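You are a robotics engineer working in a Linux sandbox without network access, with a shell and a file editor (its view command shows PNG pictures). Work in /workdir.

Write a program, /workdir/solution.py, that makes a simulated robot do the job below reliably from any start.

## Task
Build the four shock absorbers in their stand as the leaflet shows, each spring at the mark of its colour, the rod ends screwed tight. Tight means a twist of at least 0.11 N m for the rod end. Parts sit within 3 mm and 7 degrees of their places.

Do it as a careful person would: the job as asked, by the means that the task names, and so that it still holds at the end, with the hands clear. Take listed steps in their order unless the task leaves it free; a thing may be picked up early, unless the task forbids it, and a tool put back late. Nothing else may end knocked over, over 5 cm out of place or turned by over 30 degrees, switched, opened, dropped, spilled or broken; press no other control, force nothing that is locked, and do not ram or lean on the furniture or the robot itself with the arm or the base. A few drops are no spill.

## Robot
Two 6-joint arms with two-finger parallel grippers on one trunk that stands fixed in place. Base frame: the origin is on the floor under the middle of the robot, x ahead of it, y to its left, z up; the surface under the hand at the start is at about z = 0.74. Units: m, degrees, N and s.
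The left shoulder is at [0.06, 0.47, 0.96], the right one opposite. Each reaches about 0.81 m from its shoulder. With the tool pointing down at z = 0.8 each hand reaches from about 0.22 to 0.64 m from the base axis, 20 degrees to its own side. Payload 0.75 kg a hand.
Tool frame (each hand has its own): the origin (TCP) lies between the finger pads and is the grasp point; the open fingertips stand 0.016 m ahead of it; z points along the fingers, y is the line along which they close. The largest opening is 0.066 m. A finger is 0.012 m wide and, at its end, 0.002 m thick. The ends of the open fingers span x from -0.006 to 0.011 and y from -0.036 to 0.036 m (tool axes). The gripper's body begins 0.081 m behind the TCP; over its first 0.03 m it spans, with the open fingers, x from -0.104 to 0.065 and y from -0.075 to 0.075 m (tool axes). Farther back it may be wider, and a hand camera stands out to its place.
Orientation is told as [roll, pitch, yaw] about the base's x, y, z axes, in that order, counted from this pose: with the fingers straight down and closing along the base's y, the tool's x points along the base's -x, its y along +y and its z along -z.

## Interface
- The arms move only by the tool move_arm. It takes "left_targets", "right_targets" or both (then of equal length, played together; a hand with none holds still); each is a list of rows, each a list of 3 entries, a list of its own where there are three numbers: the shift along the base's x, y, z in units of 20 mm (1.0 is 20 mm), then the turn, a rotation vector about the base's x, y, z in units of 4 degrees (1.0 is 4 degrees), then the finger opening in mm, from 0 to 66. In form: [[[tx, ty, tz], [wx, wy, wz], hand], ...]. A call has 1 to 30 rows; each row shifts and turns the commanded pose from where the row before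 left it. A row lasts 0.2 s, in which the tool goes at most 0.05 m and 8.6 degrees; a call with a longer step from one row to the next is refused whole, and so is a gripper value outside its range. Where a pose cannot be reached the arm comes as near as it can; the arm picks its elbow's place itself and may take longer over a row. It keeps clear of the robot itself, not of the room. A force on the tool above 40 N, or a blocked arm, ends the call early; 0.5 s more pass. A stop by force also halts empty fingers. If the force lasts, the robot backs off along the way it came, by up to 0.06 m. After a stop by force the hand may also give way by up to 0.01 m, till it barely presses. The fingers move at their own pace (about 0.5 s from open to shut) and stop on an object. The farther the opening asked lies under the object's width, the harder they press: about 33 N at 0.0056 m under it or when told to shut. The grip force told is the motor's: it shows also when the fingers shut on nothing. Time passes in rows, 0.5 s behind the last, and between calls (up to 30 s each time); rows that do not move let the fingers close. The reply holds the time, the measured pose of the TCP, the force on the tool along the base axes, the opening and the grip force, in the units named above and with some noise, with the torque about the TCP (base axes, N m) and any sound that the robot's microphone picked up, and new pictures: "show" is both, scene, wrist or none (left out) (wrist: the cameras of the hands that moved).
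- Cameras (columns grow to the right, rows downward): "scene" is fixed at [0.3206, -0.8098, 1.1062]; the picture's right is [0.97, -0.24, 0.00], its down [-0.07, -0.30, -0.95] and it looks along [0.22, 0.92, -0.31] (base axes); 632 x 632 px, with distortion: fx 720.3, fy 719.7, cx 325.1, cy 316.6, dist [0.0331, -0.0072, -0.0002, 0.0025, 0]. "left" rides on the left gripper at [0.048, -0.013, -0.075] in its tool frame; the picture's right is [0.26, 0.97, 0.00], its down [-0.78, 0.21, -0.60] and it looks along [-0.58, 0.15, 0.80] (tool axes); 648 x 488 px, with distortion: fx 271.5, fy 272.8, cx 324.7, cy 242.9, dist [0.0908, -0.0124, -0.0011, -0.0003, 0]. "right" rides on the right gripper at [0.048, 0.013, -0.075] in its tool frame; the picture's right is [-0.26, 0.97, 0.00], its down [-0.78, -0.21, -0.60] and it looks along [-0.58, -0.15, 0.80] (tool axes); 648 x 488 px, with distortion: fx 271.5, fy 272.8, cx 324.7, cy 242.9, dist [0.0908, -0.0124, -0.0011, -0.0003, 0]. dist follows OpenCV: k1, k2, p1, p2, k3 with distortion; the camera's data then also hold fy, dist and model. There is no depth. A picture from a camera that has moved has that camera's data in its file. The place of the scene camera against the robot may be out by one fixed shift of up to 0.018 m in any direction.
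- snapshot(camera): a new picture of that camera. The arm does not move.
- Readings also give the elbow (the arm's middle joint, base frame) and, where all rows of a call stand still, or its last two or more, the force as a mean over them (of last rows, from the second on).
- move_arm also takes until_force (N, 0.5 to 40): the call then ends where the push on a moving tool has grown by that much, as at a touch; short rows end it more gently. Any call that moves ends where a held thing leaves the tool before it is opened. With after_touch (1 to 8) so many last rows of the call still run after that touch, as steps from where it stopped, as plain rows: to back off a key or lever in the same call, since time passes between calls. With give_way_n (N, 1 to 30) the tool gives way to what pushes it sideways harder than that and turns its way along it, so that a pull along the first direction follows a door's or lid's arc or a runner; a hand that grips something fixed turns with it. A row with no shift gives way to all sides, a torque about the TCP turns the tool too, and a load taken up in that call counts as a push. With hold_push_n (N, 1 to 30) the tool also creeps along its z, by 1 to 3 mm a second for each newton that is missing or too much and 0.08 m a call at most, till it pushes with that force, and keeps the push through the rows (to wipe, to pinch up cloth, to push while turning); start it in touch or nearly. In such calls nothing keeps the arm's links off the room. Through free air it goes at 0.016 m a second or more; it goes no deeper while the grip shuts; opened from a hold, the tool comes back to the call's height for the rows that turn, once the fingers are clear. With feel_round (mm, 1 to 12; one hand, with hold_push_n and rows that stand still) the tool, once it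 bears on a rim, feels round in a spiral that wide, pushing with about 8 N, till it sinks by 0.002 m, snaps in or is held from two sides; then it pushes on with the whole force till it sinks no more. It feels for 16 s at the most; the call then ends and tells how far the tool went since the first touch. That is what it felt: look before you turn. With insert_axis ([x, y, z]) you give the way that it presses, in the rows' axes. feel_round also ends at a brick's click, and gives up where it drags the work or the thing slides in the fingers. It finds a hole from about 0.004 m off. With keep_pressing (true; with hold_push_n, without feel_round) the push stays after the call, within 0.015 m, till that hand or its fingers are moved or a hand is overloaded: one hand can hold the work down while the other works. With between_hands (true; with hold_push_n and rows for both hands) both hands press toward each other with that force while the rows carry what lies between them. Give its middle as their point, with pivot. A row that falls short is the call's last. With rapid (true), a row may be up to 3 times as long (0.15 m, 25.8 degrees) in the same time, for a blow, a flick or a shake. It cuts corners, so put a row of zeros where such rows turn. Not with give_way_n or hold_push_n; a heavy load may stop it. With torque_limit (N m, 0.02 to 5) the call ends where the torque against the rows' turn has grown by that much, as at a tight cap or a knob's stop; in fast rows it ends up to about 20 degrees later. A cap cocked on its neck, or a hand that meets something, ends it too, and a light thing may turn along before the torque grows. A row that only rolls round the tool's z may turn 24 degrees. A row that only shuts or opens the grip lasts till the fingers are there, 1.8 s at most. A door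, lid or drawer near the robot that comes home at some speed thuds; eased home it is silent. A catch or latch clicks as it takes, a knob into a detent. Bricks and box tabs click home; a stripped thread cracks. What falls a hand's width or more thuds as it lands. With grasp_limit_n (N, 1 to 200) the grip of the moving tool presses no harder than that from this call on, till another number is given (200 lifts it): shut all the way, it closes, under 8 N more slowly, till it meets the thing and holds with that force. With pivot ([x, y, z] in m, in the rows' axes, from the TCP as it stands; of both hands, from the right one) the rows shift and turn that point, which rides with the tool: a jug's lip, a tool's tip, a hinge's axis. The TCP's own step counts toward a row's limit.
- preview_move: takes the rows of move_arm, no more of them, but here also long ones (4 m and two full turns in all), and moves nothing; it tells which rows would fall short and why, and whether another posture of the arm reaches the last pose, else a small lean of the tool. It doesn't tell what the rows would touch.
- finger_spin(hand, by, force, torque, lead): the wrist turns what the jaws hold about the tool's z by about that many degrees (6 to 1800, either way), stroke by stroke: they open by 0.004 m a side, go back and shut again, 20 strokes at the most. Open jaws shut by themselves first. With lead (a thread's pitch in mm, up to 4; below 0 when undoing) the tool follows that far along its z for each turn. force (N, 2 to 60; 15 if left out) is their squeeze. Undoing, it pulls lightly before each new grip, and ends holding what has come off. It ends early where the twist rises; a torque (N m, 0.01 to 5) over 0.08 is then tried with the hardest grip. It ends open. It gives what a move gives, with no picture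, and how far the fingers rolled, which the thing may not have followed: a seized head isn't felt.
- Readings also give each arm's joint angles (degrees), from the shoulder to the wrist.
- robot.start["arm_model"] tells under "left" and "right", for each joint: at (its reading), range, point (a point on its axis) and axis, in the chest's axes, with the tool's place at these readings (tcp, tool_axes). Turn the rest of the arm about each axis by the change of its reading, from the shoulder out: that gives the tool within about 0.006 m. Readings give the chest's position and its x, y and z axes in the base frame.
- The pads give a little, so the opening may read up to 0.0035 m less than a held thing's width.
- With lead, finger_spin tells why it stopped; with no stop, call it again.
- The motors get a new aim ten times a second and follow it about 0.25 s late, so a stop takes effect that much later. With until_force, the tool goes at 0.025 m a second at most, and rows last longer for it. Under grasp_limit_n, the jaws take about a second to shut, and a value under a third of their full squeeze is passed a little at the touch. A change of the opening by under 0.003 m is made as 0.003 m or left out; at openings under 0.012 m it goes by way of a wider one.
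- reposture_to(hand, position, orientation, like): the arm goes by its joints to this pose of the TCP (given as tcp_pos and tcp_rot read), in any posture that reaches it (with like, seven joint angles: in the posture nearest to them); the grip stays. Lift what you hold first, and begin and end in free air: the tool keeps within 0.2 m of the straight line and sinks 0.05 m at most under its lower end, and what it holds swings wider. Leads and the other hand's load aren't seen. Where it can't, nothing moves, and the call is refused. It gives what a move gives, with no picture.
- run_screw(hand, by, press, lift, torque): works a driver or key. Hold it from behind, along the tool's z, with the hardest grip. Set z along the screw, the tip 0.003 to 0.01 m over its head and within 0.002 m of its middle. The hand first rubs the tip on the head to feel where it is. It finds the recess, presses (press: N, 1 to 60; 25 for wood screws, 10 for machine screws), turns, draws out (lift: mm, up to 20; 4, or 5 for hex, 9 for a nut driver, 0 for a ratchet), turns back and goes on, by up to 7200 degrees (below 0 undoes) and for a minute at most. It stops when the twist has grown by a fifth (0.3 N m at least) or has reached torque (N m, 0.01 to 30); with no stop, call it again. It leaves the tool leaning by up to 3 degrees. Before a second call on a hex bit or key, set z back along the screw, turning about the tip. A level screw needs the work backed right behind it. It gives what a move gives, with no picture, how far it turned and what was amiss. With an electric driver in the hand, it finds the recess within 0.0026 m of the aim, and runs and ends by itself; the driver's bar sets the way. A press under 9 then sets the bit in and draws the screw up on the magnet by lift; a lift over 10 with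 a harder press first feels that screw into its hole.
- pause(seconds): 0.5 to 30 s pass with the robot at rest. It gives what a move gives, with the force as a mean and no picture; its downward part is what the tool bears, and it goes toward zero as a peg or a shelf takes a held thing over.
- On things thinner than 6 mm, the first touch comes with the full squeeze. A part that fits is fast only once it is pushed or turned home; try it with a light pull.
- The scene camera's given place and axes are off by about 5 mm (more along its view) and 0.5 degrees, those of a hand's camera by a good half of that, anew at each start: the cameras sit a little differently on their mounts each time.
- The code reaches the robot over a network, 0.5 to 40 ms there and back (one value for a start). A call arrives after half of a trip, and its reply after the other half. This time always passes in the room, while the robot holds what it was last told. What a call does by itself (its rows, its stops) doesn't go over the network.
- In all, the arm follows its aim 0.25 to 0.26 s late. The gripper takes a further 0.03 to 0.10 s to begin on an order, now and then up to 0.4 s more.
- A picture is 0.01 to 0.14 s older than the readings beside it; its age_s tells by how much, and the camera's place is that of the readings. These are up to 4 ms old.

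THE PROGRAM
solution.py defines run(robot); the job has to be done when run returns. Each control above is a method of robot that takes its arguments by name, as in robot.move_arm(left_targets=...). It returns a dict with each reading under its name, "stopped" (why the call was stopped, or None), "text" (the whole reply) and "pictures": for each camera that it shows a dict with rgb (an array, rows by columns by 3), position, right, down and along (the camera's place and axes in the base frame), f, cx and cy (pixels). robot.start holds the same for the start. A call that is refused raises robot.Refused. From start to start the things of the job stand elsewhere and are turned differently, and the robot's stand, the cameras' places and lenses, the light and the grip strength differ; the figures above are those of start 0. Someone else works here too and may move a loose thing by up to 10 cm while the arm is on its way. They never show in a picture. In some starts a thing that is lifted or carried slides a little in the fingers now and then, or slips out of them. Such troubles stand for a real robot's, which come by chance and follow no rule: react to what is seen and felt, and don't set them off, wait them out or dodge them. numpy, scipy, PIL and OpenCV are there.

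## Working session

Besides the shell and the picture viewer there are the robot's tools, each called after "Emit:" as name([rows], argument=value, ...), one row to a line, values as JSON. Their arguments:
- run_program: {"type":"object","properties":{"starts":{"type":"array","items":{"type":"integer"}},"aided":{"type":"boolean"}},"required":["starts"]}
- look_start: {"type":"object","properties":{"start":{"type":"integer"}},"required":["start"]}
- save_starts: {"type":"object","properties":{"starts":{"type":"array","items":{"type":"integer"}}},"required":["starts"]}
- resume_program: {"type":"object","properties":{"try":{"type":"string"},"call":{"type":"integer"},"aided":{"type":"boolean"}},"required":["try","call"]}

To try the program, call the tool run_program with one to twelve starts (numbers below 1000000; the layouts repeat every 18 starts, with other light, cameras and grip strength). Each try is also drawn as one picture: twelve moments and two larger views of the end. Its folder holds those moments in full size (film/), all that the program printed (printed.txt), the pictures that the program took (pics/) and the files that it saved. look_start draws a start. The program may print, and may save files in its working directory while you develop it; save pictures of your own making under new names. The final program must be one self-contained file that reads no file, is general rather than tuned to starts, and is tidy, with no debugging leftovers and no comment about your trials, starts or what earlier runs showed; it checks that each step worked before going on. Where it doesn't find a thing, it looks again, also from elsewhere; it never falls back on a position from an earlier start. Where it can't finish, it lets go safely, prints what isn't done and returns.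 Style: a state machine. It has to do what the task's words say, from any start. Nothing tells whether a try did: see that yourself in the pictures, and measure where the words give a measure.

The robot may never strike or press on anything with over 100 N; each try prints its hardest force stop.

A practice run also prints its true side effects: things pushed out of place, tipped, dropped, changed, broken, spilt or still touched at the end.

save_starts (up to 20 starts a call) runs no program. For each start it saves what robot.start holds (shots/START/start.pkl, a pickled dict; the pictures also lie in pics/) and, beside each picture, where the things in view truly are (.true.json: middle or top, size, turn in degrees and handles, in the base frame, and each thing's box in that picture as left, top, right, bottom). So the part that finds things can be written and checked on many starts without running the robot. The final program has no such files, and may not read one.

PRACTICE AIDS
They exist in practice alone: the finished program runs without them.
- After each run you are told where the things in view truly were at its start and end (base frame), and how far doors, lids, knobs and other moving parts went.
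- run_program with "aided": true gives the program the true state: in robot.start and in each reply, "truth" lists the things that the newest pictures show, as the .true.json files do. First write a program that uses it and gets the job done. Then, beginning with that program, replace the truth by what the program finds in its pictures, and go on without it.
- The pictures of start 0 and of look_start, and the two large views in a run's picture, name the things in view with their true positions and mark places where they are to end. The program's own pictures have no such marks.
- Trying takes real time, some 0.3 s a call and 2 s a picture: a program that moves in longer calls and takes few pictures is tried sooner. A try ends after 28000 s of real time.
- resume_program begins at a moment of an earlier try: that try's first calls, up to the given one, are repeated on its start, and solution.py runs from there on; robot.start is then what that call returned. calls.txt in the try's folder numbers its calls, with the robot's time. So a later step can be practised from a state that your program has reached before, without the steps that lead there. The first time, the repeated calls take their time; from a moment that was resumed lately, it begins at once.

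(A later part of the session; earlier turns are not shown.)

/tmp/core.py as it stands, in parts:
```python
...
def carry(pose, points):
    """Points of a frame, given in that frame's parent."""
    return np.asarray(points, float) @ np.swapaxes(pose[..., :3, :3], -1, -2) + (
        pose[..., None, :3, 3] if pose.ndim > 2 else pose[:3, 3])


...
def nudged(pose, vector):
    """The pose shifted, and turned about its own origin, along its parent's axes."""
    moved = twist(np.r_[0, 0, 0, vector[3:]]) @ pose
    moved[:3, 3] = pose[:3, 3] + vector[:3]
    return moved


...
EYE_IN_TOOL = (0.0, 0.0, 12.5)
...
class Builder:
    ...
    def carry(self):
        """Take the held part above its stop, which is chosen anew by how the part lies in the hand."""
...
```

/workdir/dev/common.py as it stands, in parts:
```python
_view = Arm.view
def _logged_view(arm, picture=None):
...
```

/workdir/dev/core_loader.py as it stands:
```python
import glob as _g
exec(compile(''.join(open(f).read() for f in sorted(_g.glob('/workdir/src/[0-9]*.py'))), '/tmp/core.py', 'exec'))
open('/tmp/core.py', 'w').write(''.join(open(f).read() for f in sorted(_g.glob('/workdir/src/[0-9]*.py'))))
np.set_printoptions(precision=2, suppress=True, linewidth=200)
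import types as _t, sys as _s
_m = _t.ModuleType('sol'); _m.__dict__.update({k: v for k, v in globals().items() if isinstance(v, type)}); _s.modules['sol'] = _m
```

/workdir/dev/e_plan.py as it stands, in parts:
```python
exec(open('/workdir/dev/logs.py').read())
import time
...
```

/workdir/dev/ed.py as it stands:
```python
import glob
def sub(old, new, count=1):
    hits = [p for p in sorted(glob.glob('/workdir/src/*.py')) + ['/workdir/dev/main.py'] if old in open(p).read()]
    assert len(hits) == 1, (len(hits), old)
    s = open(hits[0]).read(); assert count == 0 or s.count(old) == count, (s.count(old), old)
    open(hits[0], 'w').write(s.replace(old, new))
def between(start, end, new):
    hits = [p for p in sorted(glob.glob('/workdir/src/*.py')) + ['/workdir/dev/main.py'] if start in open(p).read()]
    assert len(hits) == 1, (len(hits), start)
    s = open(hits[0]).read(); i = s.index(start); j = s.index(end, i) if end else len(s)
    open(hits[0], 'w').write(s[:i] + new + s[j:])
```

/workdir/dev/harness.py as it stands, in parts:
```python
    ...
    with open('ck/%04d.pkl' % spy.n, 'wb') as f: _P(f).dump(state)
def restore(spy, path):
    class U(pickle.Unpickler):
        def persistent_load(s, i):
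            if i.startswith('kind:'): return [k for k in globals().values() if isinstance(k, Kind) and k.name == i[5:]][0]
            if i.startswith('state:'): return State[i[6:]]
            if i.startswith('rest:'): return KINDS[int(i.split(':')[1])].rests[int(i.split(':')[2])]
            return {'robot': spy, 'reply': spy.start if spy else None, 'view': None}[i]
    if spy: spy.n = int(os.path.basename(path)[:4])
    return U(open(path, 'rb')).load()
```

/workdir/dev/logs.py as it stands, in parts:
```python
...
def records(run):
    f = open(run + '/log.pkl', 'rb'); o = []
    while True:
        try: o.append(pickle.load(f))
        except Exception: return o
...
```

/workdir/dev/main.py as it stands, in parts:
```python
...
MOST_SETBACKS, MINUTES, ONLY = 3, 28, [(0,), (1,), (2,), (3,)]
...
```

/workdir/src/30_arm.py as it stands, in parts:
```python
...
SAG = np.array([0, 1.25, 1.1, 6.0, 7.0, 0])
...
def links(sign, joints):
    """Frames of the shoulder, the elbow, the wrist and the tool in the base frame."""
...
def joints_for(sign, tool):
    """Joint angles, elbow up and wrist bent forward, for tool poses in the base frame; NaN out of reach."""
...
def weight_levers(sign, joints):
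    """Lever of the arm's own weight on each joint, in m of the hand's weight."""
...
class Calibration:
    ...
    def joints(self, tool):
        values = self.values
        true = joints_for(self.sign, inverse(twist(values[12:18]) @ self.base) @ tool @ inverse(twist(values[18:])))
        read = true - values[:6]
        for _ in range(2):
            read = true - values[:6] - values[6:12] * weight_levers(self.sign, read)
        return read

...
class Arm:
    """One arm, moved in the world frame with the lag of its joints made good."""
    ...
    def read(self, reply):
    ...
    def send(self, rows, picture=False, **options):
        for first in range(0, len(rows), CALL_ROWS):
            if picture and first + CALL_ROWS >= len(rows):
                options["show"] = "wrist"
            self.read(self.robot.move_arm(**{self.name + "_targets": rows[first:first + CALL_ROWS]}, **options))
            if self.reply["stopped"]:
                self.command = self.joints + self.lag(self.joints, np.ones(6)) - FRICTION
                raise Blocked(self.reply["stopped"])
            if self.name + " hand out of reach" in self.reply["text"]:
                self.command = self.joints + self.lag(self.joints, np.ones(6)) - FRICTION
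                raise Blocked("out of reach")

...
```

Emit:
run_program(starts=[0,1,2,3,4,5,6,7,9,13,14,16], aided=true)

```text
start 0: the program ran to its end; ended at 460 s after 221 calls; force stops 0; side effects: none; picture: runs/036_start0/film.png
truly, at the start (base frame, m): shock damper middle [0.489, 0.146, 0.766], turned -90.0 degrees; preload collar middle [0.389, 0.193, 0.753], turned -85.0 degrees; coil spring middle [0.572, -0.075, 0.778], turned -75.0 degrees; spring cup middle [0.386, 0.033, 0.756], turned 118.0 degrees; shock damper middle [0.489, 0.194, 0.766], turned -90.0 degrees; preload collar middle [0.561, 0.03, 0.753], turned 138.0 degrees; coil spring middle [0.552, -0.172, 0.778], turned -90.0 degrees; spring cup middle [0.354, -0.019, 0.756], turned -120.0 degrees; shock damper middle [0.489, 0.242, 0.766], turned -90.0 degrees; preload collar middle [0.393, 0.247, 0.753], turned 37.0 degrees; coil spring middle [0.552, -0.22, 0.778], turned -90.0 degrees; spring cup middle [0.622, -0.211, 0.756], turned -2.0 degrees; shock damper middle [0.489, 0.29, 0.766], turned -90.0 degrees; preload collar middle [0.372, 0.29, 0.753], turned -90.0 degrees; coil spring middle [0.525, -0.285, 0.778], turned 163.0 degrees; spring cup middle [0.478, -0.342, 0.747], turned -9.0 degrees
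truly, at the end (base frame, m): shock damper middle [0.489, 0.146, 0.766], turned -90.0 degrees; preload collar middle [0.389, 0.193, 0.753], turned -85.0 degrees; coil spring middle [0.572, -0.075, 0.778], turned -75.0 degrees; spring cup middle [0.488, -0.06, 0.849], turned 68.0 degrees; shock damper middle [0.488, -0.06, 0.811], turned -90.0 degrees; preload collar middle [0.561, 0.03, 0.753], turned 138.0 degrees; coil spring middle [0.552, -0.172, 0.778], turned -90.0 degrees; spring cup middle [0.354, -0.019, 0.756], turned -120.0 degrees; shock damper middle [0.489, 0.242, 0.766], turned -90.0 degrees; preload collar middle [0.393, 0.247, 0.753], turned 37.0 degrees; coil spring middle [0.552, -0.22, 0.778], turned -90.0 degrees; spring cup middle [0.622, -0.211, 0.756], turned -2.0 degrees; shock damper middle [0.489, 0.29, 0.766], turned -90.0 degrees; preload collar middle [0.488, -0.061, 0.785], turned -68.0 degrees; coil spring middle [0.488, -0.061, 0.819], turned 142.0 degrees; spring cup middle [0.478, -0.342, 0.747], turned -9.0 degrees
t460 cpu34 [5, 0, 0, 0] tight 0 SCREW:the rod end did not come tight; SCREW:the rod end did not come tight; SCREW:the rod end did not come tight

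start 1: the program ran to its end; ended at 584 s after 227 calls; force stops 0; side effects: none; picture: runs/036_start1/film.png
truly, at the start (base frame, m): shock damper middle [0.489, 0.146, 0.766], turned -90.0 degrees; preload collar middle [0.588, -0.039, 0.753], turned -73.0 degrees; coil spring middle [0.589, -0.107, 0.778], turned -40.0 degrees; spring cup middle [0.352, -0.001, 0.756], turned 27.0 degrees; shock damper middle [0.489, 0.194, 0.766], turned -90.0 degrees; preload collar middle [0.377, 0.136, 0.753], turned -149.0 degrees; coil spring middle [0.53, -0.142, 0.778], turned -84.0 degrees; spring cup middle [0.37, 0.08, 0.756], turned 88.0 degrees; shock damper middle [0.489, 0.242, 0.766], turned -90.0 degrees; preload collar middle [0.372, 0.242, 0.753], turned -90.0 degrees; coil spring middle [0.58, -0.227, 0.778], turned 150.0 degrees; spring cup middle [0.495, -0.229, 0.756], turned -69.0 degrees; shock damper middle [0.489, 0.29, 0.766], turned -90.0 degrees; preload collar middle [0.41, 0.256, 0.753], turned 179.0 degrees; coil spring middle [0.595, -0.349, 0.769], turned -142.0 degrees; spring cup middle [0.333, -0.314, 0.747], turned 151.0 degrees
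truly, at the end (base frame, m): shock damper middle [0.489, 0.146, 0.766], turned -90.0 degrees; preload collar middle [0.588, -0.039, 0.753], turned -73.0 degrees; coil spring middle [0.589, -0.107, 0.778], turned -40.0 degrees; spring cup middle [0.352, -0.001, 0.756], turned 27.0 degrees; shock damper middle [0.489, 0.194, 0.766], turned -90.0 degrees; preload collar middle [0.419, 0.213, 0.753], turned -145.0 degrees; coil spring middle [0.53, -0.142, 0.778], turned -84.0 degrees; spring cup middle [0.37, 0.08, 0.756], turned 88.0 degrees; shock damper middle [0.487, -0.013, 0.811], turned -94.0 degrees; preload collar middle [0.487, -0.013, 0.785], turned -176.0 degrees; coil spring middle [0.487, -0.013, 0.819], turned 116.0 degrees; spring cup middle [0.495, -0.229, 0.756], turned -69.0 degrees; shock damper middle [0.489, 0.29, 0.766], turned -90.0 degrees; preload collar middle [0.41, 0.256, 0.753], turned 179.0 degrees; coil spring middle [0.595, -0.349, 0.769], turned -142.0 degrees; spring cup middle [0.487, -0.013, 0.849], turned 107.0 degrees
t584 cpu85 [0, 5, 0, 0] tight 0 APPROACH:the collar was not where it had been seen; SCREW:the rod end did not come tight; SCREW:the rod end did not come tight

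start 2: the program ran to its end; ended at 668 s after 338 calls; force stops 0; side effects: none; picture: runs/036_start2/film.png
truly, at the start (base frame, m): shock damper middle [0.439, 0.146, 0.766], turned -90.0 degrees; preload collar middle [0.308, 0.012, 0.753], turned 11.0 degrees; coil spring middle [0.515, -0.042, 0.778], turned -107.0 degrees; spring cup middle [0.327, -0.094, 0.756], turned 4.0 degrees; shock damper middle [0.439, 0.194, 0.766], turned -90.0 degrees; preload collar middle [0.327, 0.116, 0.753], turned 14.0 degrees; coil spring middle [0.523, -0.102, 0.778], turned 124.0 degrees; spring cup middle [0.33, -0.135, 0.756], turned 120.0 degrees; shock damper middle [0.439, 0.242, 0.766], turned -90.0 degrees; preload collar middle [0.358, 0.246, 0.753], turned -42.0 degrees; coil spring middle [0.462, -0.21, 0.778], turned -129.0 degrees; spring cup middle [0.384, -0.225, 0.756], turned 57.0 degrees; shock damper middle [0.439, 0.29, 0.766], turned -90.0 degrees; preload collar middle [0.291, 0.271, 0.753], turned 79.0 degrees; coil spring middle [0.455, -0.314, 0.769], turned 5.0 degrees; spring cup middle [0.562, -0.314, 0.747], turned -42.0 degrees
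truly, at the end (base frame, m): shock damper middle [0.44, 0.146, 0.766], turned -90.0 degrees; preload collar middle [0.308, 0.012, 0.753], turned 11.0 degrees; coil spring middle [0.515, -0.042, 0.778], turned -107.0 degrees; spring cup middle [0.327, -0.094, 0.756], turned 4.0 degrees; shock damper middle [0.435, 0.037, 0.811], turned -92.0 degrees; preload collar middle [0.435, 0.037, 0.785], turned -27.0 degrees; coil spring middle [0.435, 0.037, 0.819], turned 124.0 degrees; shock damper middle [0.44, 0.242, 0.766], turned -90.0 degrees; preload collar middle [0.358, 0.246, 0.753], turned -42.0 degrees; coil spring middle [0.462, -0.21, 0.778], turned -129.0 degrees; shock damper middle [0.44, 0.29, 0.766], turned -90.0 degrees; preload collar middle [0.291, 0.271, 0.753], turned 78.0 degrees; coil spring middle [0.455, -0.314, 0.769], turned 5.0 degrees; spring cup middle [0.435, 0.037, 0.849], turned -131.0 degrees; rod end middle [0.321, -0.026, 0.754], turned -102.0 degrees; rod end middle [0.435, 0.037, 0.868], turned -170.0 degrees
Shock absorber 1 is not finished: dev.
Shock absorber 2 is not finished: dev.
Shock absorber 4 is not finished: dev.
t668 cpu57 [0, 0, 5, 0] tight 1

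start 3: the program ran to its end; ended at 499 s after 254 calls; force stops 0; side effects: none; picture: runs/036_start3/film.png
truly, at the start (base frame, m): shock damper middle [0.439, 0.196, 0.766], turned -90.0 degrees; preload collar middle [0.528, -0.004, 0.753], turned -128.0 degrees; coil spring middle [0.459, -0.085, 0.778], turned 167.0 degrees; spring cup middle [0.324, 0.079, 0.756], turned 20.0 degrees; shock damper middle [0.439, 0.244, 0.766], turned -90.0 degrees; coil spring middle [0.525, -0.107, 0.778], turned -5.0 degrees; spring cup middle [0.367, 0.145, 0.756], turned -72.0 degrees; shock damper middle [0.439, 0.292, 0.766], turned -90.0 degrees; coil spring middle [0.502, -0.189, 0.778], turned 119.0 degrees; spring cup middle [0.422, -0.17, 0.756], turned -90.0 degrees; shock damper middle [0.439, 0.34, 0.766], turned -90.0 degrees; preload collar middle [0.292, 0.337, 0.753], turned 15.0 degrees; coil spring middle [0.456, -0.286, 0.769], turned -74.0 degrees; spring cup middle [0.371, -0.277, 0.747], turned -133.0 degrees; rod end middle [0.342, -0.074, 0.761], turned -90.0 degrees; rod end middle [0.312, -0.114, 0.754], turned -33.0 degrees
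truly, at the end (base frame, m): shock damper middle [0.44, 0.196, 0.766], turned -90.0 degrees; preload collar middle [0.528, -0.004, 0.753], turned -128.0 degrees; coil spring middle [0.437, 0.133, 0.819], turned -131.0 degrees; spring cup middle [0.437, 0.133, 0.849], turned 162.0 degrees; shock damper middle [0.437, 0.133, 0.811], turned -92.0 degrees; preload collar middle [0.437, 0.133, 0.785], turned 24.0 degrees; coil spring middle [0.525, -0.107, 0.778], turned -5.0 degrees; spring cup middle [0.367, 0.145, 0.756], turned -72.0 degrees; shock damper middle [0.44, 0.292, 0.766], turned -90.0 degrees; preload collar middle [0.322, 0.292, 0.753], turned -90.0 degrees; coil spring middle [0.502, -0.189, 0.778], turned 119.0 degrees; spring cup middle [0.422, -0.17, 0.756], turned -90.0 degrees; shock damper middle [0.44, 0.34, 0.766], turned -90.0 degrees; preload collar middle [0.292, 0.337, 0.753], turned 15.0 degrees; coil spring middle [0.456, -0.286, 0.769], turned -74.0 degrees; spring cup middle [0.371, -0.277, 0.747], turned -133.0 degrees
t498 cpu35 [0, 0, 0, 5] tight 0 SCREW:the rod end did not come tight; SCREW:the rod end did not come tight; SCREW:the rod end did not come tight

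start 4: the program ran to its end; ended at 383 s after 139 calls; force stops 0; side effects: none; picture: runs/036_start4/film.png
truly, at the start (base frame, m): shock damper middle [0.489, 0.146, 0.766], turned -90.0 degrees; preload collar middle [0.352, -0.105, 0.753], turned 174.0 degrees; coil spring middle [0.575, -0.104, 0.778], turned -73.0 degrees; spring cup middle [0.406, -0.087, 0.756], turned -71.0 degrees; shock damper middle [0.489, 0.194, 0.766], turned -90.0 degrees; preload collar middle [0.365, 0.091, 0.753], turned -39.0 degrees; coil spring middle [0.552, -0.172, 0.778], turned -90.0 degrees; spring cup middle [0.579, 0.102, 0.756], turned -54.0 degrees; shock damper middle [0.489, 0.242, 0.766], turned -90.0 degrees; preload collar middle [0.372, 0.242, 0.753], turned -90.0 degrees; coil spring middle [0.606, -0.242, 0.778], turned -135.0 degrees; spring cup middle [0.472, -0.22, 0.756], turned -90.0 degrees; shock damper middle [0.489, 0.29, 0.766], turned -90.0 degrees; preload collar middle [0.372, 0.29, 0.753], turned -90.0 degrees; coil spring middle [0.516, -0.277, 0.778], turned -149.0 degrees; spring cup middle [0.437, -0.284, 0.756], turned -47.0 degrees
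truly, at the end (base frame, m): shock damper middle [0.489, 0.146, 0.766], turned -90.0 degrees; preload collar middle [0.352, -0.105, 0.753], turned 174.0 degrees; coil spring middle [0.575, -0.104, 0.778], turned -73.0 degrees; spring cup middle [0.406, -0.087, 0.756], turned -71.0 degrees; shock damper middle [0.487, -0.06, 0.811], turned -90.0 degrees; coil spring middle [0.552, -0.172, 0.778], turned -90.0 degrees; spring cup middle [0.579, 0.102, 0.756], turned -54.0 degrees; shock damper middle [0.489, 0.242, 0.766], turned -90.0 degrees; preload collar middle [0.372, 0.242, 0.753], turned -90.0 degrees; coil spring middle [0.606, -0.242, 0.778], turned -135.0 degrees; spring cup middle [0.472, -0.22, 0.756], turned -90.0 degrees; shock damper middle [0.489, 0.29, 0.766], turned -90.0 degrees; preload collar middle [0.372, 0.29, 0.753], turned -90.0 degrees; spring cup middle [0.437, -0.284, 0.756], turned -47.0 degrees; rod end middle [0.433, -0.147, 0.754], turned -123.0 degrees; rod end middle [0.337, -0.179, 0.754], turned 180.0 degrees
t383 cpu55 [3, 0, 0, 0] tight 0 APPROACH:the cup was not where it had been seen; APPROACH:the cup was not where it had been seen; APPROACH:the cup was not where it had been seen

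start 5: the program ran to its end; ended at 564 s after 309 calls; force stops 0; side effects: none; picture: runs/036_start5/film.png
truly, at the start (base frame, m): shock damper middle [0.489, 0.146, 0.766], turned -90.0 degrees; preload collar middle [0.347, 0.011, 0.753], turned 39.0 degrees; coil spring middle [0.555, -0.007, 0.778], turned 174.0 degrees; spring cup middle [0.369, 0.075, 0.756], turned 42.0 degrees; shock damper middle [0.489, 0.194, 0.766], turned -90.0 degrees; preload collar middle [0.372, 0.194, 0.753], turned -90.0 degrees; coil spring middle [0.521, -0.145, 0.778], turned 30.0 degrees; spring cup middle [0.355, -0.053, 0.756], turned -42.0 degrees; shock damper middle [0.489, 0.242, 0.766], turned -90.0 degrees; preload collar middle [0.368, 0.281, 0.753], turned -87.0 degrees; coil spring middle [0.552, -0.22, 0.778], turned -90.0 degrees; spring cup middle [0.427, -0.246, 0.756], turned 126.0 degrees; shock damper middle [0.489, 0.29, 0.766], turned -90.0 degrees; preload collar middle [0.576, 0.257, 0.753], turned -65.0 degrees; coil spring middle [0.552, -0.268, 0.778], turned -90.0 degrees; spring cup middle [0.543, -0.355, 0.747], turned 20.0 degrees
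truly, at the end (base frame, m): shock damper middle [0.49, 0.146, 0.766], turned -90.0 degrees; preload collar middle [0.347, 0.011, 0.753], turned 39.0 degrees; coil spring middle [0.555, -0.007, 0.778], turned 174.0 degrees; spring cup middle [0.487, -0.012, 0.849], turned 12.0 degrees; shock damper middle [0.49, 0.194, 0.766], turned -90.0 degrees; preload collar middle [0.487, -0.012, 0.785], turned -119.0 degrees; coil spring middle [0.521, -0.145, 0.778], turned 30.0 degrees; spring cup middle [0.355, -0.053, 0.756], turned -42.0 degrees; shock damper middle [0.49, 0.242, 0.766], turned -90.0 degrees; preload collar middle [0.368, 0.281, 0.753], turned -87.0 degrees; coil spring middle [0.552, -0.22, 0.778], turned -90.0 degrees; spring cup middle [0.427, -0.246, 0.756], turned 126.0 degrees; shock damper middle [0.487, -0.012, 0.811], turned -94.0 degrees; preload collar middle [0.576, 0.257, 0.753], turned -65.0 degrees; coil spring middle [0.487, -0.012, 0.819], turned -167.0 degrees; spring cup middle [0.543, -0.355, 0.747], turned 20.0 degrees
Shock absorber 1 is not finished: dev.
Shock absorber 3 is not finished: dev.
Shock absorber 4 is not finished: dev.
t564 cpu38 [0, 5, 0, 0] tight 1

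start 6: the program ran to its end; ended at 540 s after 294 calls; force stops 0; side effects: none; picture: runs/036_start6/film.png
truly, at the start (base frame, m): shock damper middle [0.489, 0.146, 0.766], turned -90.0 degrees; preload collar middle [0.583, -0.061, 0.753], turned -73.0 degrees; coil spring middle [0.552, -0.124, 0.778], turned -90.0 degrees; spring cup middle [0.578, 0.125, 0.756], turned 165.0 degrees; shock damper middle [0.489, 0.194, 0.766], turned -90.0 degrees; preload collar middle [0.359, 0.104, 0.753], turned 102.0 degrees; coil spring middle [0.578, -0.16, 0.778], turned -84.0 degrees; spring cup middle [0.346, -0.084, 0.756], turned -60.0 degrees; shock damper middle [0.489, 0.242, 0.766], turned -90.0 degrees; preload collar middle [0.402, 0.248, 0.753], turned 173.0 degrees; coil spring middle [0.552, -0.22, 0.778], turned -90.0 degrees; spring cup middle [0.639, -0.232, 0.75], turned 69.0 degrees; shock damper middle [0.489, 0.29, 0.766], turned -90.0 degrees; preload collar middle [0.372, 0.29, 0.753], turned -90.0 degrees; coil spring middle [0.589, -0.364, 0.769], turned -114.0 degrees; spring cup middle [0.533, -0.33, 0.747], turned -179.0 degrees
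truly, at the end (base frame, m): shock damper middle [0.49, 0.146, 0.766], turned -90.0 degrees; preload collar middle [0.583, -0.061, 0.753], turned -73.0 degrees; coil spring middle [0.487, 0.036, 0.819], turned -47.0 degrees; spring cup middle [0.578, 0.125, 0.756], turned 165.0 degrees; shock damper middle [0.49, 0.194, 0.766], turned -90.0 degrees; preload collar middle [0.359, 0.104, 0.753], turned 102.0 degrees; coil spring middle [0.578, -0.16, 0.778], turned -84.0 degrees; spring cup middle [0.346, -0.084, 0.756], turned -60.0 degrees; shock damper middle [0.49, 0.242, 0.766], turned -90.0 degrees; preload collar middle [0.402, 0.248, 0.753], turned 173.0 degrees; coil spring middle [0.552, -0.22, 0.778], turned -90.0 degrees; spring cup middle [0.639, -0.232, 0.75], turned 69.0 degrees; shock damper middle [0.487, 0.035, 0.811], turned -94.0 degrees; preload collar middle [0.487, 0.035, 0.785], turned -78.0 degrees; coil spring middle [0.589, -0.364, 0.769], turned -114.0 degrees; spring cup middle [0.487, 0.036, 0.849], turned 160.0 degrees
Shock absorber 1 is not finished: dev.
Shock absorber 2 is not finished: dev.
Shock absorber 4 is not finished: dev.
t540 cpu35 [0, 0, 5, 0] tight 1

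start 7: the program ran to its end; ended at 668 s after 334 calls; force stops 0; side effects: none; picture: runs/036_start7/film.png
truly, at the start (base frame, m): shock damper middle [0.439, 0.196, 0.766], turned -90.0 degrees; preload collar middle [0.326, 0.078, 0.753], turned 66.0 degrees; coil spring middle [0.527, -0.012, 0.778], turned 59.0 degrees; spring cup middle [0.34, 0.183, 0.756], turned 74.0 degrees; shock damper middle [0.439, 0.244, 0.766], turned -90.0 degrees; preload collar middle [0.526, 0.084, 0.753], turned 119.0 degrees; coil spring middle [0.462, -0.116, 0.778], turned -94.0 degrees; spring cup middle [0.351, -0.031, 0.756], turned -100.0 degrees; shock damper middle [0.439, 0.292, 0.766], turned -90.0 degrees; preload collar middle [0.299, 0.34, 0.753], turned -78.0 degrees; coil spring middle [0.539, -0.166, 0.778], turned -62.0 degrees; spring cup middle [0.459, -0.183, 0.756], turned 147.0 degrees; shock damper middle [0.439, 0.34, 0.766], turned -90.0 degrees; preload collar middle [0.339, 0.338, 0.753], turned 4.0 degrees; coil spring middle [0.562, -0.258, 0.769], turned 8.0 degrees; spring cup middle [0.372, -0.253, 0.75], turned -152.0 degrees
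truly, at the end (base frame, m): shock damper middle [0.437, 0.133, 0.811], turned -94.0 degrees; preload collar middle [0.437, 0.133, 0.785], turned -166.0 degrees; coil spring middle [0.436, 0.133, 0.819], turned 94.0 degrees; spring cup middle [0.437, 0.133, 0.849], turned 20.0 degrees; shock damper middle [0.439, 0.244, 0.766], turned -90.0 degrees; preload collar middle [0.526, 0.084, 0.753], turned 119.0 degrees; coil spring middle [0.462, -0.116, 0.778], turned -94.0 degrees; spring cup middle [0.351, -0.031, 0.756], turned -100.0 degrees; shock damper middle [0.439, 0.292, 0.766], turned -90.0 degrees; preload collar middle [0.299, 0.34, 0.753], turned -78.0 degrees; coil spring middle [0.539, -0.166, 0.778], turned -62.0 degrees; spring cup middle [0.459, -0.183, 0.756], turned 147.0 degrees; shock damper middle [0.439, 0.34, 0.766], turned -90.0 degrees; preload collar middle [0.339, 0.338, 0.753], turned 4.0 degrees; coil spring middle [0.562, -0.258, 0.769], turned 8.0 degrees; spring cup middle [0.372, -0.253, 0.75], turned -152.0 degrees
Shock absorber 1 is not finished: dev.
Shock absorber 2 is not finished: dev.
Shock absorber 3 is not finished: dev.
t668 cpu71 [0, 0, 0, 5] tight 1

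start 9: the program ran to its end; ended at 604 s after 264 calls; force stops 0; side effects: none; picture: runs/036_start9/film.png
truly, at the start (base frame, m): shock damper middle [0.489, 0.146, 0.766], turned -90.0 degrees; preload collar middle [0.39, -0.092, 0.753], turned -174.0 degrees; coil spring middle [0.572, -0.044, 0.778], turned 38.0 degrees; spring cup middle [0.352, -0.05, 0.756], turned -169.0 degrees; shock damper middle [0.489, 0.194, 0.766], turned -90.0 degrees; preload collar middle [0.374, 0.021, 0.753], turned 27.0 degrees; coil spring middle [0.573, -0.147, 0.778], turned 75.0 degrees; spring cup middle [0.461, -0.156, 0.756], turned -6.0 degrees; shock damper middle [0.489, 0.242, 0.766], turned -90.0 degrees; preload collar middle [0.372, 0.242, 0.753], turned -90.0 degrees; coil spring middle [0.595, -0.222, 0.778], turned 84.0 degrees; spring cup middle [0.472, -0.22, 0.756], turned -90.0 degrees; shock damper middle [0.489, 0.29, 0.766], turned -90.0 degrees; preload collar middle [0.372, 0.29, 0.753], turned -90.0 degrees; coil spring middle [0.526, -0.33, 0.751], turned -180.0 degrees; spring cup middle [0.344, -0.345, 0.747], turned -27.0 degrees
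truly, at the end (base frame, m): shock damper middle [0.489, 0.146, 0.766], turned -90.0 degrees; preload collar middle [0.39, -0.092, 0.753], turned -174.0 degrees; coil spring middle [0.572, -0.044, 0.778], turned 38.0 degrees; spring cup middle [0.352, -0.05, 0.756], turned -169.0 degrees; shock damper middle [0.489, 0.194, 0.766], turned -90.0 degrees; preload collar middle [0.374, 0.021, 0.753], turned 27.0 degrees; coil spring middle [0.573, -0.147, 0.778], turned 75.0 degrees; spring cup middle [0.461, -0.156, 0.756], turned -6.0 degrees; shock damper middle [0.489, 0.242, 0.766], turned -90.0 degrees; preload collar middle [0.372, 0.242, 0.753], turned -90.0 degrees; coil spring middle [0.487, -0.013, 0.819], turned 79.0 degrees; spring cup middle [0.472, -0.22, 0.756], turned -90.0 degrees; shock damper middle [0.487, -0.013, 0.811], turned -90.0 degrees; preload collar middle [0.487, -0.013, 0.785], turned -44.0 degrees; coil spring middle [0.526, -0.33, 0.751], turned -180.0 degrees; spring cup middle [0.487, -0.013, 0.849], turned -24.0 degrees
t604 cpu78 [0, 5, 0, 0] tight 0 SCREW:the rod end did not come tight; SCREW:the rod end did not come tight; SCREW:the rod end did not come tight

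start 13: the program ran to its end; ended at 578 s after 309 calls; force stops 0; side effects: none; picture: runs/036_start13/film.png
truly, at the start (base frame, m): shock damper middle [0.439, 0.146, 0.766], turned -90.0 degrees; preload collar middle [0.525, -0.012, 0.753], turned 28.0 degrees; coil spring middle [0.502, -0.124, 0.778], turned -90.0 degrees; spring cup middle [0.526, -0.065, 0.756], turned 95.0 degrees; shock damper middle [0.439, 0.194, 0.766], turned -90.0 degrees; preload collar middle [0.307, 0.105, 0.753], turned 47.0 degrees; coil spring middle [0.536, -0.174, 0.778], turned -128.0 degrees; spring cup middle [0.52, 0.054, 0.756], turned 31.0 degrees; shock damper middle [0.439, 0.242, 0.766], turned -90.0 degrees; preload collar middle [0.308, 0.242, 0.753], turned -13.0 degrees; coil spring middle [0.611, -0.231, 0.751], turned -85.0 degrees; spring cup middle [0.377, -0.209, 0.756], turned 41.0 degrees; shock damper middle [0.439, 0.29, 0.766], turned -90.0 degrees; preload collar middle [0.339, 0.288, 0.753], turned 0.0 degrees; coil spring middle [0.525, -0.322, 0.769], turned 21.0 degrees; spring cup middle [0.445, -0.313, 0.747], turned -36.0 degrees
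truly, at the end (base frame, m): shock damper middle [0.439, 0.146, 0.766], turned -90.0 degrees; preload collar middle [0.525, -0.012, 0.753], turned 28.0 degrees; coil spring middle [0.502, -0.124, 0.778], turned -90.0 degrees; spring cup middle [0.526, -0.065, 0.756], turned 95.0 degrees; shock damper middle [0.437, -0.012, 0.811], turned -94.0 degrees; preload collar middle [0.437, -0.013, 0.785], turned -109.0 degrees; coil spring middle [0.536, -0.174, 0.778], turned -128.0 degrees; spring cup middle [0.52, 0.054, 0.756], turned 31.0 degrees; shock damper middle [0.439, 0.242, 0.766], turned -90.0 degrees; preload collar middle [0.308, 0.242, 0.753], turned -13.0 degrees; coil spring middle [0.611, -0.231, 0.751], turned -85.0 degrees; spring cup middle [0.377, -0.209, 0.756], turned 41.0 degrees; shock damper middle [0.439, 0.29, 0.766], turned -90.0 degrees; preload collar middle [0.339, 0.288, 0.753], turned 0.0 degrees; coil spring middle [0.436, -0.012, 0.819], turned 78.0 degrees; spring cup middle [0.436, -0.013, 0.849], turned -65.0 degrees
Shock absorber 1 is not finished: dev.
Shock absorber 3 is not finished: dev.
Shock absorber 4 is not finished: dev.
t578 cpu33 [0, 5, 0, 0] tight 1 SCREW:the rod end did not come tight

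start 14: the program ran to its end; ended at 521 s after 287 calls; force stops 0; side effects: none; picture: runs/036_start14/film.png
truly, at the start (base frame, m): shock damper middle [0.489, 0.146, 0.766], turned -90.0 degrees; preload collar middle [0.578, -0.003, 0.753], turned 4.0 degrees; coil spring middle [0.574, -0.056, 0.778], turned 22.0 degrees; spring cup middle [0.402, 0.061, 0.756], turned 31.0 degrees; shock damper middle [0.489, 0.194, 0.766], turned -90.0 degrees; preload collar middle [0.359, 0.123, 0.753], turned 149.0 degrees; coil spring middle [0.531, -0.121, 0.778], turned 17.0 degrees; spring cup middle [0.577, -0.137, 0.756], turned -130.0 degrees; shock damper middle [0.489, 0.242, 0.766], turned -90.0 degrees; preload collar middle [0.392, 0.24, 0.753], turned -23.0 degrees; coil spring middle [0.571, -0.239, 0.778], turned -72.0 degrees; spring cup middle [0.343, -0.215, 0.756], turned 85.0 degrees; shock damper middle [0.489, 0.29, 0.766], turned -90.0 degrees; preload collar middle [0.372, 0.29, 0.753], turned -90.0 degrees; coil spring middle [0.621, -0.269, 0.778], turned -135.0 degrees; spring cup middle [0.425, -0.258, 0.756], turned -23.0 degrees
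truly, at the end (base frame, m): shock damper middle [0.49, 0.146, 0.766], turned -90.0 degrees; preload collar middle [0.578, -0.003, 0.753], turned 4.0 degrees; coil spring middle [0.574, -0.056, 0.778], turned 22.0 degrees; spring cup middle [0.49, 0.036, 0.849], turned 93.0 degrees; shock damper middle [0.49, 0.194, 0.766], turned -90.0 degrees; preload collar middle [0.359, 0.123, 0.753], turned 149.0 degrees; coil spring middle [0.489, 0.036, 0.819], turned 38.0 degrees; spring cup middle [0.577, -0.137, 0.756], turned -130.0 degrees; shock damper middle [0.49, 0.242, 0.766], turned -90.0 degrees; preload collar middle [0.392, 0.24, 0.753], turned -23.0 degrees; coil spring middle [0.571, -0.239, 0.778], turned -72.0 degrees; spring cup middle [0.343, -0.215, 0.756], turned 85.0 degrees; shock damper middle [0.49, 0.035, 0.811], turned -93.0 degrees; preload collar middle [0.49, 0.035, 0.785], turned -52.0 degrees; coil spring middle [0.621, -0.269, 0.778], turned -135.0 degrees; spring cup middle [0.425, -0.258, 0.756], turned -23.0 degrees
Shock absorber 1 is not finished: dev.
Shock absorber 2 is not finished: dev.
Shock absorber 4 is not finished: dev.
t521 cpu32 [0, 0, 5, 0] tight 1

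start 16: the program ran to its end; ended at 440 s after 220 calls; force stops 0; side effects: none; picture: runs/036_start16/film.png
truly, at the start (base frame, m): shock damper middle [0.489, 0.196, 0.766], turned -90.0 degrees; preload collar middle [0.575, 0.183, 0.753], turned -110.0 degrees; coil spring middle [0.552, -0.074, 0.778], turned -90.0 degrees; spring cup middle [0.399, -0.028, 0.756], turned 47.0 degrees; shock damper middle [0.489, 0.244, 0.766], turned -90.0 degrees; preload collar middle [0.403, 0.136, 0.753], turned 27.0 degrees; coil spring middle [0.542, -0.14, 0.778], turned 90.0 degrees; spring cup middle [0.415, 0.092, 0.756], turned -69.0 degrees; shock damper middle [0.489, 0.292, 0.766], turned -90.0 degrees; preload collar middle [0.372, 0.292, 0.753], turned -90.0 degrees; coil spring middle [0.552, -0.192, 0.778], turned -73.0 degrees; spring cup middle [0.472, -0.17, 0.756], turned -90.0 degrees; shock damper middle [0.489, 0.34, 0.766], turned -90.0 degrees; preload collar middle [0.372, 0.34, 0.753], turned -90.0 degrees; coil spring middle [0.51, -0.32, 0.769], turned -138.0 degrees; spring cup middle [0.431, -0.358, 0.747], turned 45.0 degrees
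truly, at the end (base frame, m): shock damper middle [0.489, 0.196, 0.766], turned -90.0 degrees; preload collar middle [0.575, 0.183, 0.753], turned -110.0 degrees; coil spring middle [0.552, -0.074, 0.778], turned -90.0 degrees; spring cup middle [0.399, -0.028, 0.756], turned 47.0 degrees; preload collar middle [0.403, 0.136, 0.753], turned 27.0 degrees; coil spring middle [0.542, -0.14, 0.778], turned 90.0 degrees; spring cup middle [0.415, 0.092, 0.756], turned -69.0 degrees; shock damper middle [0.487, -0.011, 0.811], turned -92.0 degrees; preload collar middle [0.372, 0.292, 0.753], turned -90.0 degrees; coil spring middle [0.487, -0.011, 0.819], turned -106.0 degrees; spring cup middle [0.487, -0.011, 0.849], turned -82.0 degrees; shock damper middle [0.489, 0.34, 0.766], turned -90.0 degrees; preload collar middle [0.487, -0.011, 0.785], turned -58.0 degrees; coil spring middle [0.51, -0.32, 0.769], turned -138.0 degrees; spring cup middle [0.431, -0.358, 0.747], turned 45.0 degrees; rod end middle [0.341, -0.021, 0.754], turned 114.0 degrees
t440 cpu32 [5, 0, 0, 0] tight 0 SCREW:stopped in row 3 (right hand): the held thing left; SCREW:the rod end did not come tight; SCREW:the rod end did not come tight
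```

```bash
cd /workdir
for s in 0 1 3 9 13 16; do echo "== $s"; awk '/APPROACH.*rod end/{f=1} f' runs/036_start$s/trace.txt | grep -v "sight\|^$\|^CHOOSE" | cut -c1-135 | head -24; done
```

```text
== 0
APPROACH n137 t313 right rod end slot -72 cost 2.7 at [ -73. -332.   -4.] t98 pick 26u put 72a
  track [-0.7  0.6 -0.1] a2 rest1 
PICK n139 t324
  descend 14.5/14.4 [ 0.8 -0.6 -0.1]
  held w11.1 share 0.81/52 d[-1.9 -0.2 -0.2] pitch 2.1 tilt 97.7  
CARRY n146 t336
  held w11.1 share 0.91/54 d[-1.9 -0.2  0.2] pitch 0.4 tilt 1.7  
FIT n148 t345
  press 2.2' 2.6' 2.6' 2.6' foot [ -0.5  -0.4 108.8]
CHECK n159 t360 
SCREW n159 t360
  descend 6.4/9.0 2.0/2.6 [ 0.6 -0.3  0.8]
  posture right [43. 52. 40. -2. 84. 90.] tilt 8
  stroke 129 0.3 w6.8 f12 [ 3.3 -2.7  0.8] False  true [ 1.6 -1.   1. ] t2 y-93.0
  stroke 309 0.5 w6.8 f13 [ 3.4 -4.7  0.2] False  true [ 2.6 -2.   1. ] t4 y-92.0
  stroke 489 0.8 w6.6 f12 [ 2.1 -5.8 -2.2] False  true [ 1.6 -3.   1. ] t4 y-92.0
  stroke 669 1.2 w6.6 f12 [ 0.4 -6.2 -4.9] False  true [ 0.6 -3.   1. ] t4 y-93.0
  pinch failed 9.4
  SETBACK the rod end did not come tight
SCREW n190 t410
  land False [ -3.8 -10.1 -17.8]
  descend  [ -7.4 -18.5 -25.4]
  pinch failed 4.6
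  SETBACK the rod end did not come tight
== 1
APPROACH n178 t501 right rod end slot -24 cost 3.4 at [ -69. -226.    5.] t98 pick 18u put 80a
  track [ 0.2  0.6 -0.1] a1 rest1 
PICK n179 t508
  descend 12.7/13.1 [-0.7 -0.8  0.5]
  held w11.1 share 0.81/53 d[ 0.6 -0.1  0.1] pitch 0.5 tilt 96.1  
CARRY n187 t521
  held w11.1 share 0.86/56 d[ 0.4 -0.2  0.8] pitch -1.2 tilt 1.5  
FIT n188 t527
  press 3.2' 2.4' 2.3' 2.8' 0.2' foot [  0.    0.7 109.5]
CHECK n199 t541 
SCREW n199 t541
  descend 10.5/9.9 [ 0.5 -0.7 -0.8]
  posture right [47. 56. 32. -0. 80. 90.] tilt 11
  stroke 170 0.3 w7.3 f12 [ 2.3 -2.8 -0.6] False  true [ 1.6 -1.   1. ] t2 y-94.0
  pinch failed 4.6
  SETBACK the rod end did not come tight
SCREW n215 t568
  descend 7.9/9.9 3.7/2.0 [-0.3  0.3 -6.5]
  pinch failed 9.6
  SETBACK the rod end did not come tight
== 3
APPROACH n136 t311 left rod end slot 72 cost 0.9 at [ -95. -137.   12.] t0 pick 18a put 18a
  track [ 0.4  1.3 -0. ] a0 rest0 
PICK n137 t315
  descend 12.5/12.3 [-0.9  0.9 -0.6]
  held w5.9 share 1.00/7 d[ 0.1  0.  -0.1] pitch 0.7 tilt 0.6  
CARRY n144 t327
  held w5.9 share 1.00/7 d[ 0.1 -0.   0. ] pitch 0.6 tilt 0.4  
FIT n145 t331
  land False [-2.5  1.3 -4.1]
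  press 0.0' 0.0' foot [ -2.2   0.2 114.9]
  held w5.9 share 1.00/7 d[ 0.  -0.   0.1] pitch 0.5 tilt 0.3  
  land False [-2.8  2.4 -4.1]
  press 0.1' -0.1' foot [ -0.1   0.3 114.9]
  held w5.9 share 1.00/6 d[ 0.   0.  -0.1] pitch 0.5 tilt 0.6  
  land False [-2.1  1.7 -4.3]
  press -0.3' 0.1' foot [ -3.2   0.2 114.9]
  held w5.9 share 0.86/7 d[-0.  -0.1  0.4] pitch 0.0 tilt 0.4  
  land False [-4.6  2.1 -7.5]
  press 2.1' foot [ -3.9   3.8 109.4]
CHECK n182 t388 
SCREW n182 t388
  land False [-2.4  1.9 -6.1]
  descend 3.9/3.9 [-2.7  2.7 -2.7]
  posture left [ 42.  34.  74.   1.  74. -90.] tilt 1
== 9
APPROACH n171 t443 right rod end slot -24 cost 2.6 at [-147. -234.    5.] t97 pick 26u put 71a
  track [-0.1  1.   0.1] a2 rest1 
PICK n173 t452
  descend 13.1/13.5 [ 0.1  0.4 -0. ]
  held w11.0 share 0.92/63 d[-0.5 -0.2  1.2] pitch -0.1 tilt 98.5  
CARRY n180 t463
  held w11.0 share 0.93/58 d[-1.6 -0.1  1.5] pitch 0.6 tilt 1.4  
FIT n181 t469
  press 2.0' 1.8' 2.1' 3.0' 0.0' 0.1' foot [  0.8   1.9 110.2]
CHECK n194 t485 
SCREW n194 t485
  land False [-2.6 -3.2 -6.6]
  descend -0.6/3.4 [-3.3 -3.8  0.6]
  posture right [46. 56. 32.  1. 82. 90.] tilt 12
  stroke 135 0.3 w7.0 f14 [-1.7 -5.1  0.2] False  true [ 0.6 -3.   1. ] t4 y-93.0
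  stroke 315 0.5 w6.8 f25 [ 1.7 -7.   0.6] False  true [ 0.6 -3.   1. ] t4 y-94.0
  stroke 495 0.6 w6.8 f27 [ 1.2 -5.6 -0. ] False  true [ 0.6 -2.   1. ] t3 y-94.0
  stroke 675 1.3 w7.0 f25 [  5.1 -10.3  -3.9] False  true [ 2.6 -4.   1. ] t6 y-91.0
  stroke 855 1.1 w7.3 f24 [ 2.9 -4.6 -1.5] False  true [ 1.6 -2.   1. ] t2 y-93.0
  stroke 1035 1.8 w7.7 f25 [ 5.4 -6.4 -3. ] False  true [ 2.6 -3.   3. ] t5 y-90.0
  pinch failed 9.5
  SETBACK the rod end did not come tight
SCREW n238 t561
  land False [  0.5 -12.4 -19. ]
== 13
APPROACH n137 t320 right rod end slot -24 cost 2.6 at [-132. -255.    5.] t96 pick 26u put 70a
  track [ 1.3  0.3 -0.1] a3 rest1 
PICK n139 t330
  descend 14.7/14.0 [-1.6 -1.  -0.8]
  held w11.0 share 0.85/47 d[-1.3 -0.2 -0.1] pitch 0.6 tilt 98.3  
CARRY n146 t341
  held w11.0 share 0.98/49 d[-1.7 -0.4  1.2] pitch -3.2 tilt 3.7 SLID 
FIT n148 t350
  press 3.0' 2.8' 0.5' 2.7' foot [  0.6  -0.2 109.4]
CHECK n159 t365 
SCREW n159 t365
  descend 7.2/10.2 1.6/3.0 1.8/1.5 [ 0.9  0.3 -0.2]
  posture right [50. 53. 38.  0. 86. 90.] tilt 7
  stroke 147 0.2 w6.8 f14 [ 3.4 -2.2  3.3] False  true [ 1.6 -1.   4. ] t2 y-93.0
  stroke 327 0.6 w6.5 f11 [ 1.9 -1.   3.9] False  true [0.6 0.  1. ] t0 y-94.0
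  stroke 507 0.4 w6.5 f13 [ 2.6 -3.5  0.9] False  true [ 1.6 -1.   1. ] t2 y-94.0
  stroke 687 0.3 w6.5 f14 [ 2.9 -3.2 -0.8] False  true [ 0.6 -1.   2. ] t1 y-94.0
  stroke 867 0.6 w6.5 f13 [ 2.4 -3.9 -3.4] False  true [ 0.6 -1.   1. ] t2 y-94.0
  stroke 1047 0.4 w6.5 f14 [ 2.5 -4.1 -5. ] False  true [ 0.6 -1.   2. ] t2 y-94.0
  stroke 1227 0.6 w6.5 f14 [ 1.4 -2.7 -2.3] False  true [ 0.6 -1.   1. ] t1 y-94.0
  pinch failed 9.5
  SETBACK the rod end did not come tight
SCREW n208 t447
  land False [-1.1 -0.2 -1.6]
== 16
APPROACH n128 t288 right rod end slot -72 cost 2.6 at [-139. -297.    5.] t97 pick 26u put 71a
  track [ 0.5  0.3 -0.7] a1 rest1 
PICK n129 t295
  descend 13.4/13.2 [-1.3 -0.6 -0.3]
  held w11.2 share 0.86/56 d[-0.5 -0.4  0.8] pitch -3.6 tilt 100.8 SLID 
CARRY n136 t307
  held w11.1 share 0.84/55 d[-0.1 -0.1  0.4] pitch 0.0 tilt 0.4  
FIT n137 t313
  press 2.8' 2.1' 2.3' 1.8' 2.5' foot [  1.2  -0.  108.5]
CHECK n150 t330 
SCREW n150 t330
  descend 8.5/9.7 0.2/1.2 [ 0.2 -0.9  1.6]
  posture right [48. 56. 31. -2. 80. 90.] tilt 11
  stroke 140 0.3 w7.1 f10 [ 2.7 -3.7  8.2] False  true [ 1.6 -2.   7. ] t3 y-94.0
  SETBACK stopped in row 3 (right hand): the held thing left the tool; the commanded pose is now the measured one
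RECOVER n165 t355
SCREW n168 t361
  descend 9.4/10.0 [ 0.8 -0.1  2.7]
  posture right [48. 57. 30. -2. 81. 90.] tilt 11
  stroke 140 0.0 w7.0 f10 [ 4.  -3.   5.1] False  true [ 1.6 -1.   4. ] t2 y-93.0
  stroke 320 0.3 w6.3 f27 [ 1.7 -1.2  3. ] False  true [0.6 0.  0. ] t0 y-94.0
  stroke 500 0.4 w7.1 f12 [ 0.6 -1.3  0.5] False  true [0.6 0.  1. ] t1 y-94.0
  stroke 680 0.4 w7.1 f25 [ 7.1 -7.9 -4.7] False  true [ 2.6 -3.   1. ] t4 y-91.0
  stroke 860 0.1 w6.6 f27 [ 3.2 -4.6 -0.3] False  true [ 1.6 -1.   1. ] t1 y-90.0
```

```bash
cd /workdir; export OMP_NUM_THREADS=1 OPENBLAS_NUM_THREADS=1; cat >> dev/logs.py <<'E'
def replay(run, n0, n1):
    """joint commands (integrated from the rows) and readings between two calls, from the checkpoint at n0"""
    import types
    G = globals()
    if 'restore' not in G:
        src = open('/workdir/dev/harness.py').read(); exec(src[src.index('def restore'):src.index('_view = Arm.view')], G)
    for k, v in G.items():
        if isinstance(v, type): setattr(sys.modules['sol'], k, v)
    B, state = restore(None, run + '/ck/%04d.pkl' % n0); out = []; cmd = {a.name: links(a.sign, a.command)[3] for a in B.arms}
    for r in records(run):
        if r['kind'] == 'call' and n0 < r['n'] <= n1 and r['name'] == 'move_arm':
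            a = [a for a in B.arms if a.name + '_targets' in r['args']][0]; rows = r['args'][a.name + '_targets']
            for t, w, g in rows: cmd[a.name] = nudged(cmd[a.name], np.r_[np.array(t) * 20, np.array(w) * 4])
            a.read(r['rep']); out.append(dict(n=r['n'], arm=a, q=a.joints.copy(), cmd=joints_for(a.sign, cmd[a.name]), rows=len(rows), grip=g, rep=r['rep'], tool=a.tool))
    return B, out
E
cat > /tmp/v.py <<'E'
exec(open('/workdir/dev/logs.py').read())
for run,n0,n1 in(('runs/036_start0',159,181),('runs/036_start16',150,164)):
    B,L=replay(run,n0,n1); print(run,B.arms[1].trim[:,:5].round(2).tolist())
    for d in L:
        a=d['arm']; print(d['n'],'%.1f'%d['rep']['clock'],d['rows'],'g%.0f'%d['grip'],'q',d['q'].round(2),'c',d['cmd'][:3].round(2),'lag',(d['cmd']-d['q']+SAG*weight_levers(a.sign,d['q']))[:5].round(2),(carry(d['tool'],EYE_IN_TOOL)-[0,B.slot,129.5]).round(1))
E
python /tmp/v.py | sed 's/  */ /g'
```

```text
Traceback (most recent call last):
  File "/tmp/v.py", line 3, in <module>
    B,L=replay(run,n0,n1); print(run,B.arms[1].trim[:,:5].round(2).tolist())
        ~~~~~~^^^^^^^^^^^
  File "<string>", line 53, in replay
ValueError: substring not found
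```

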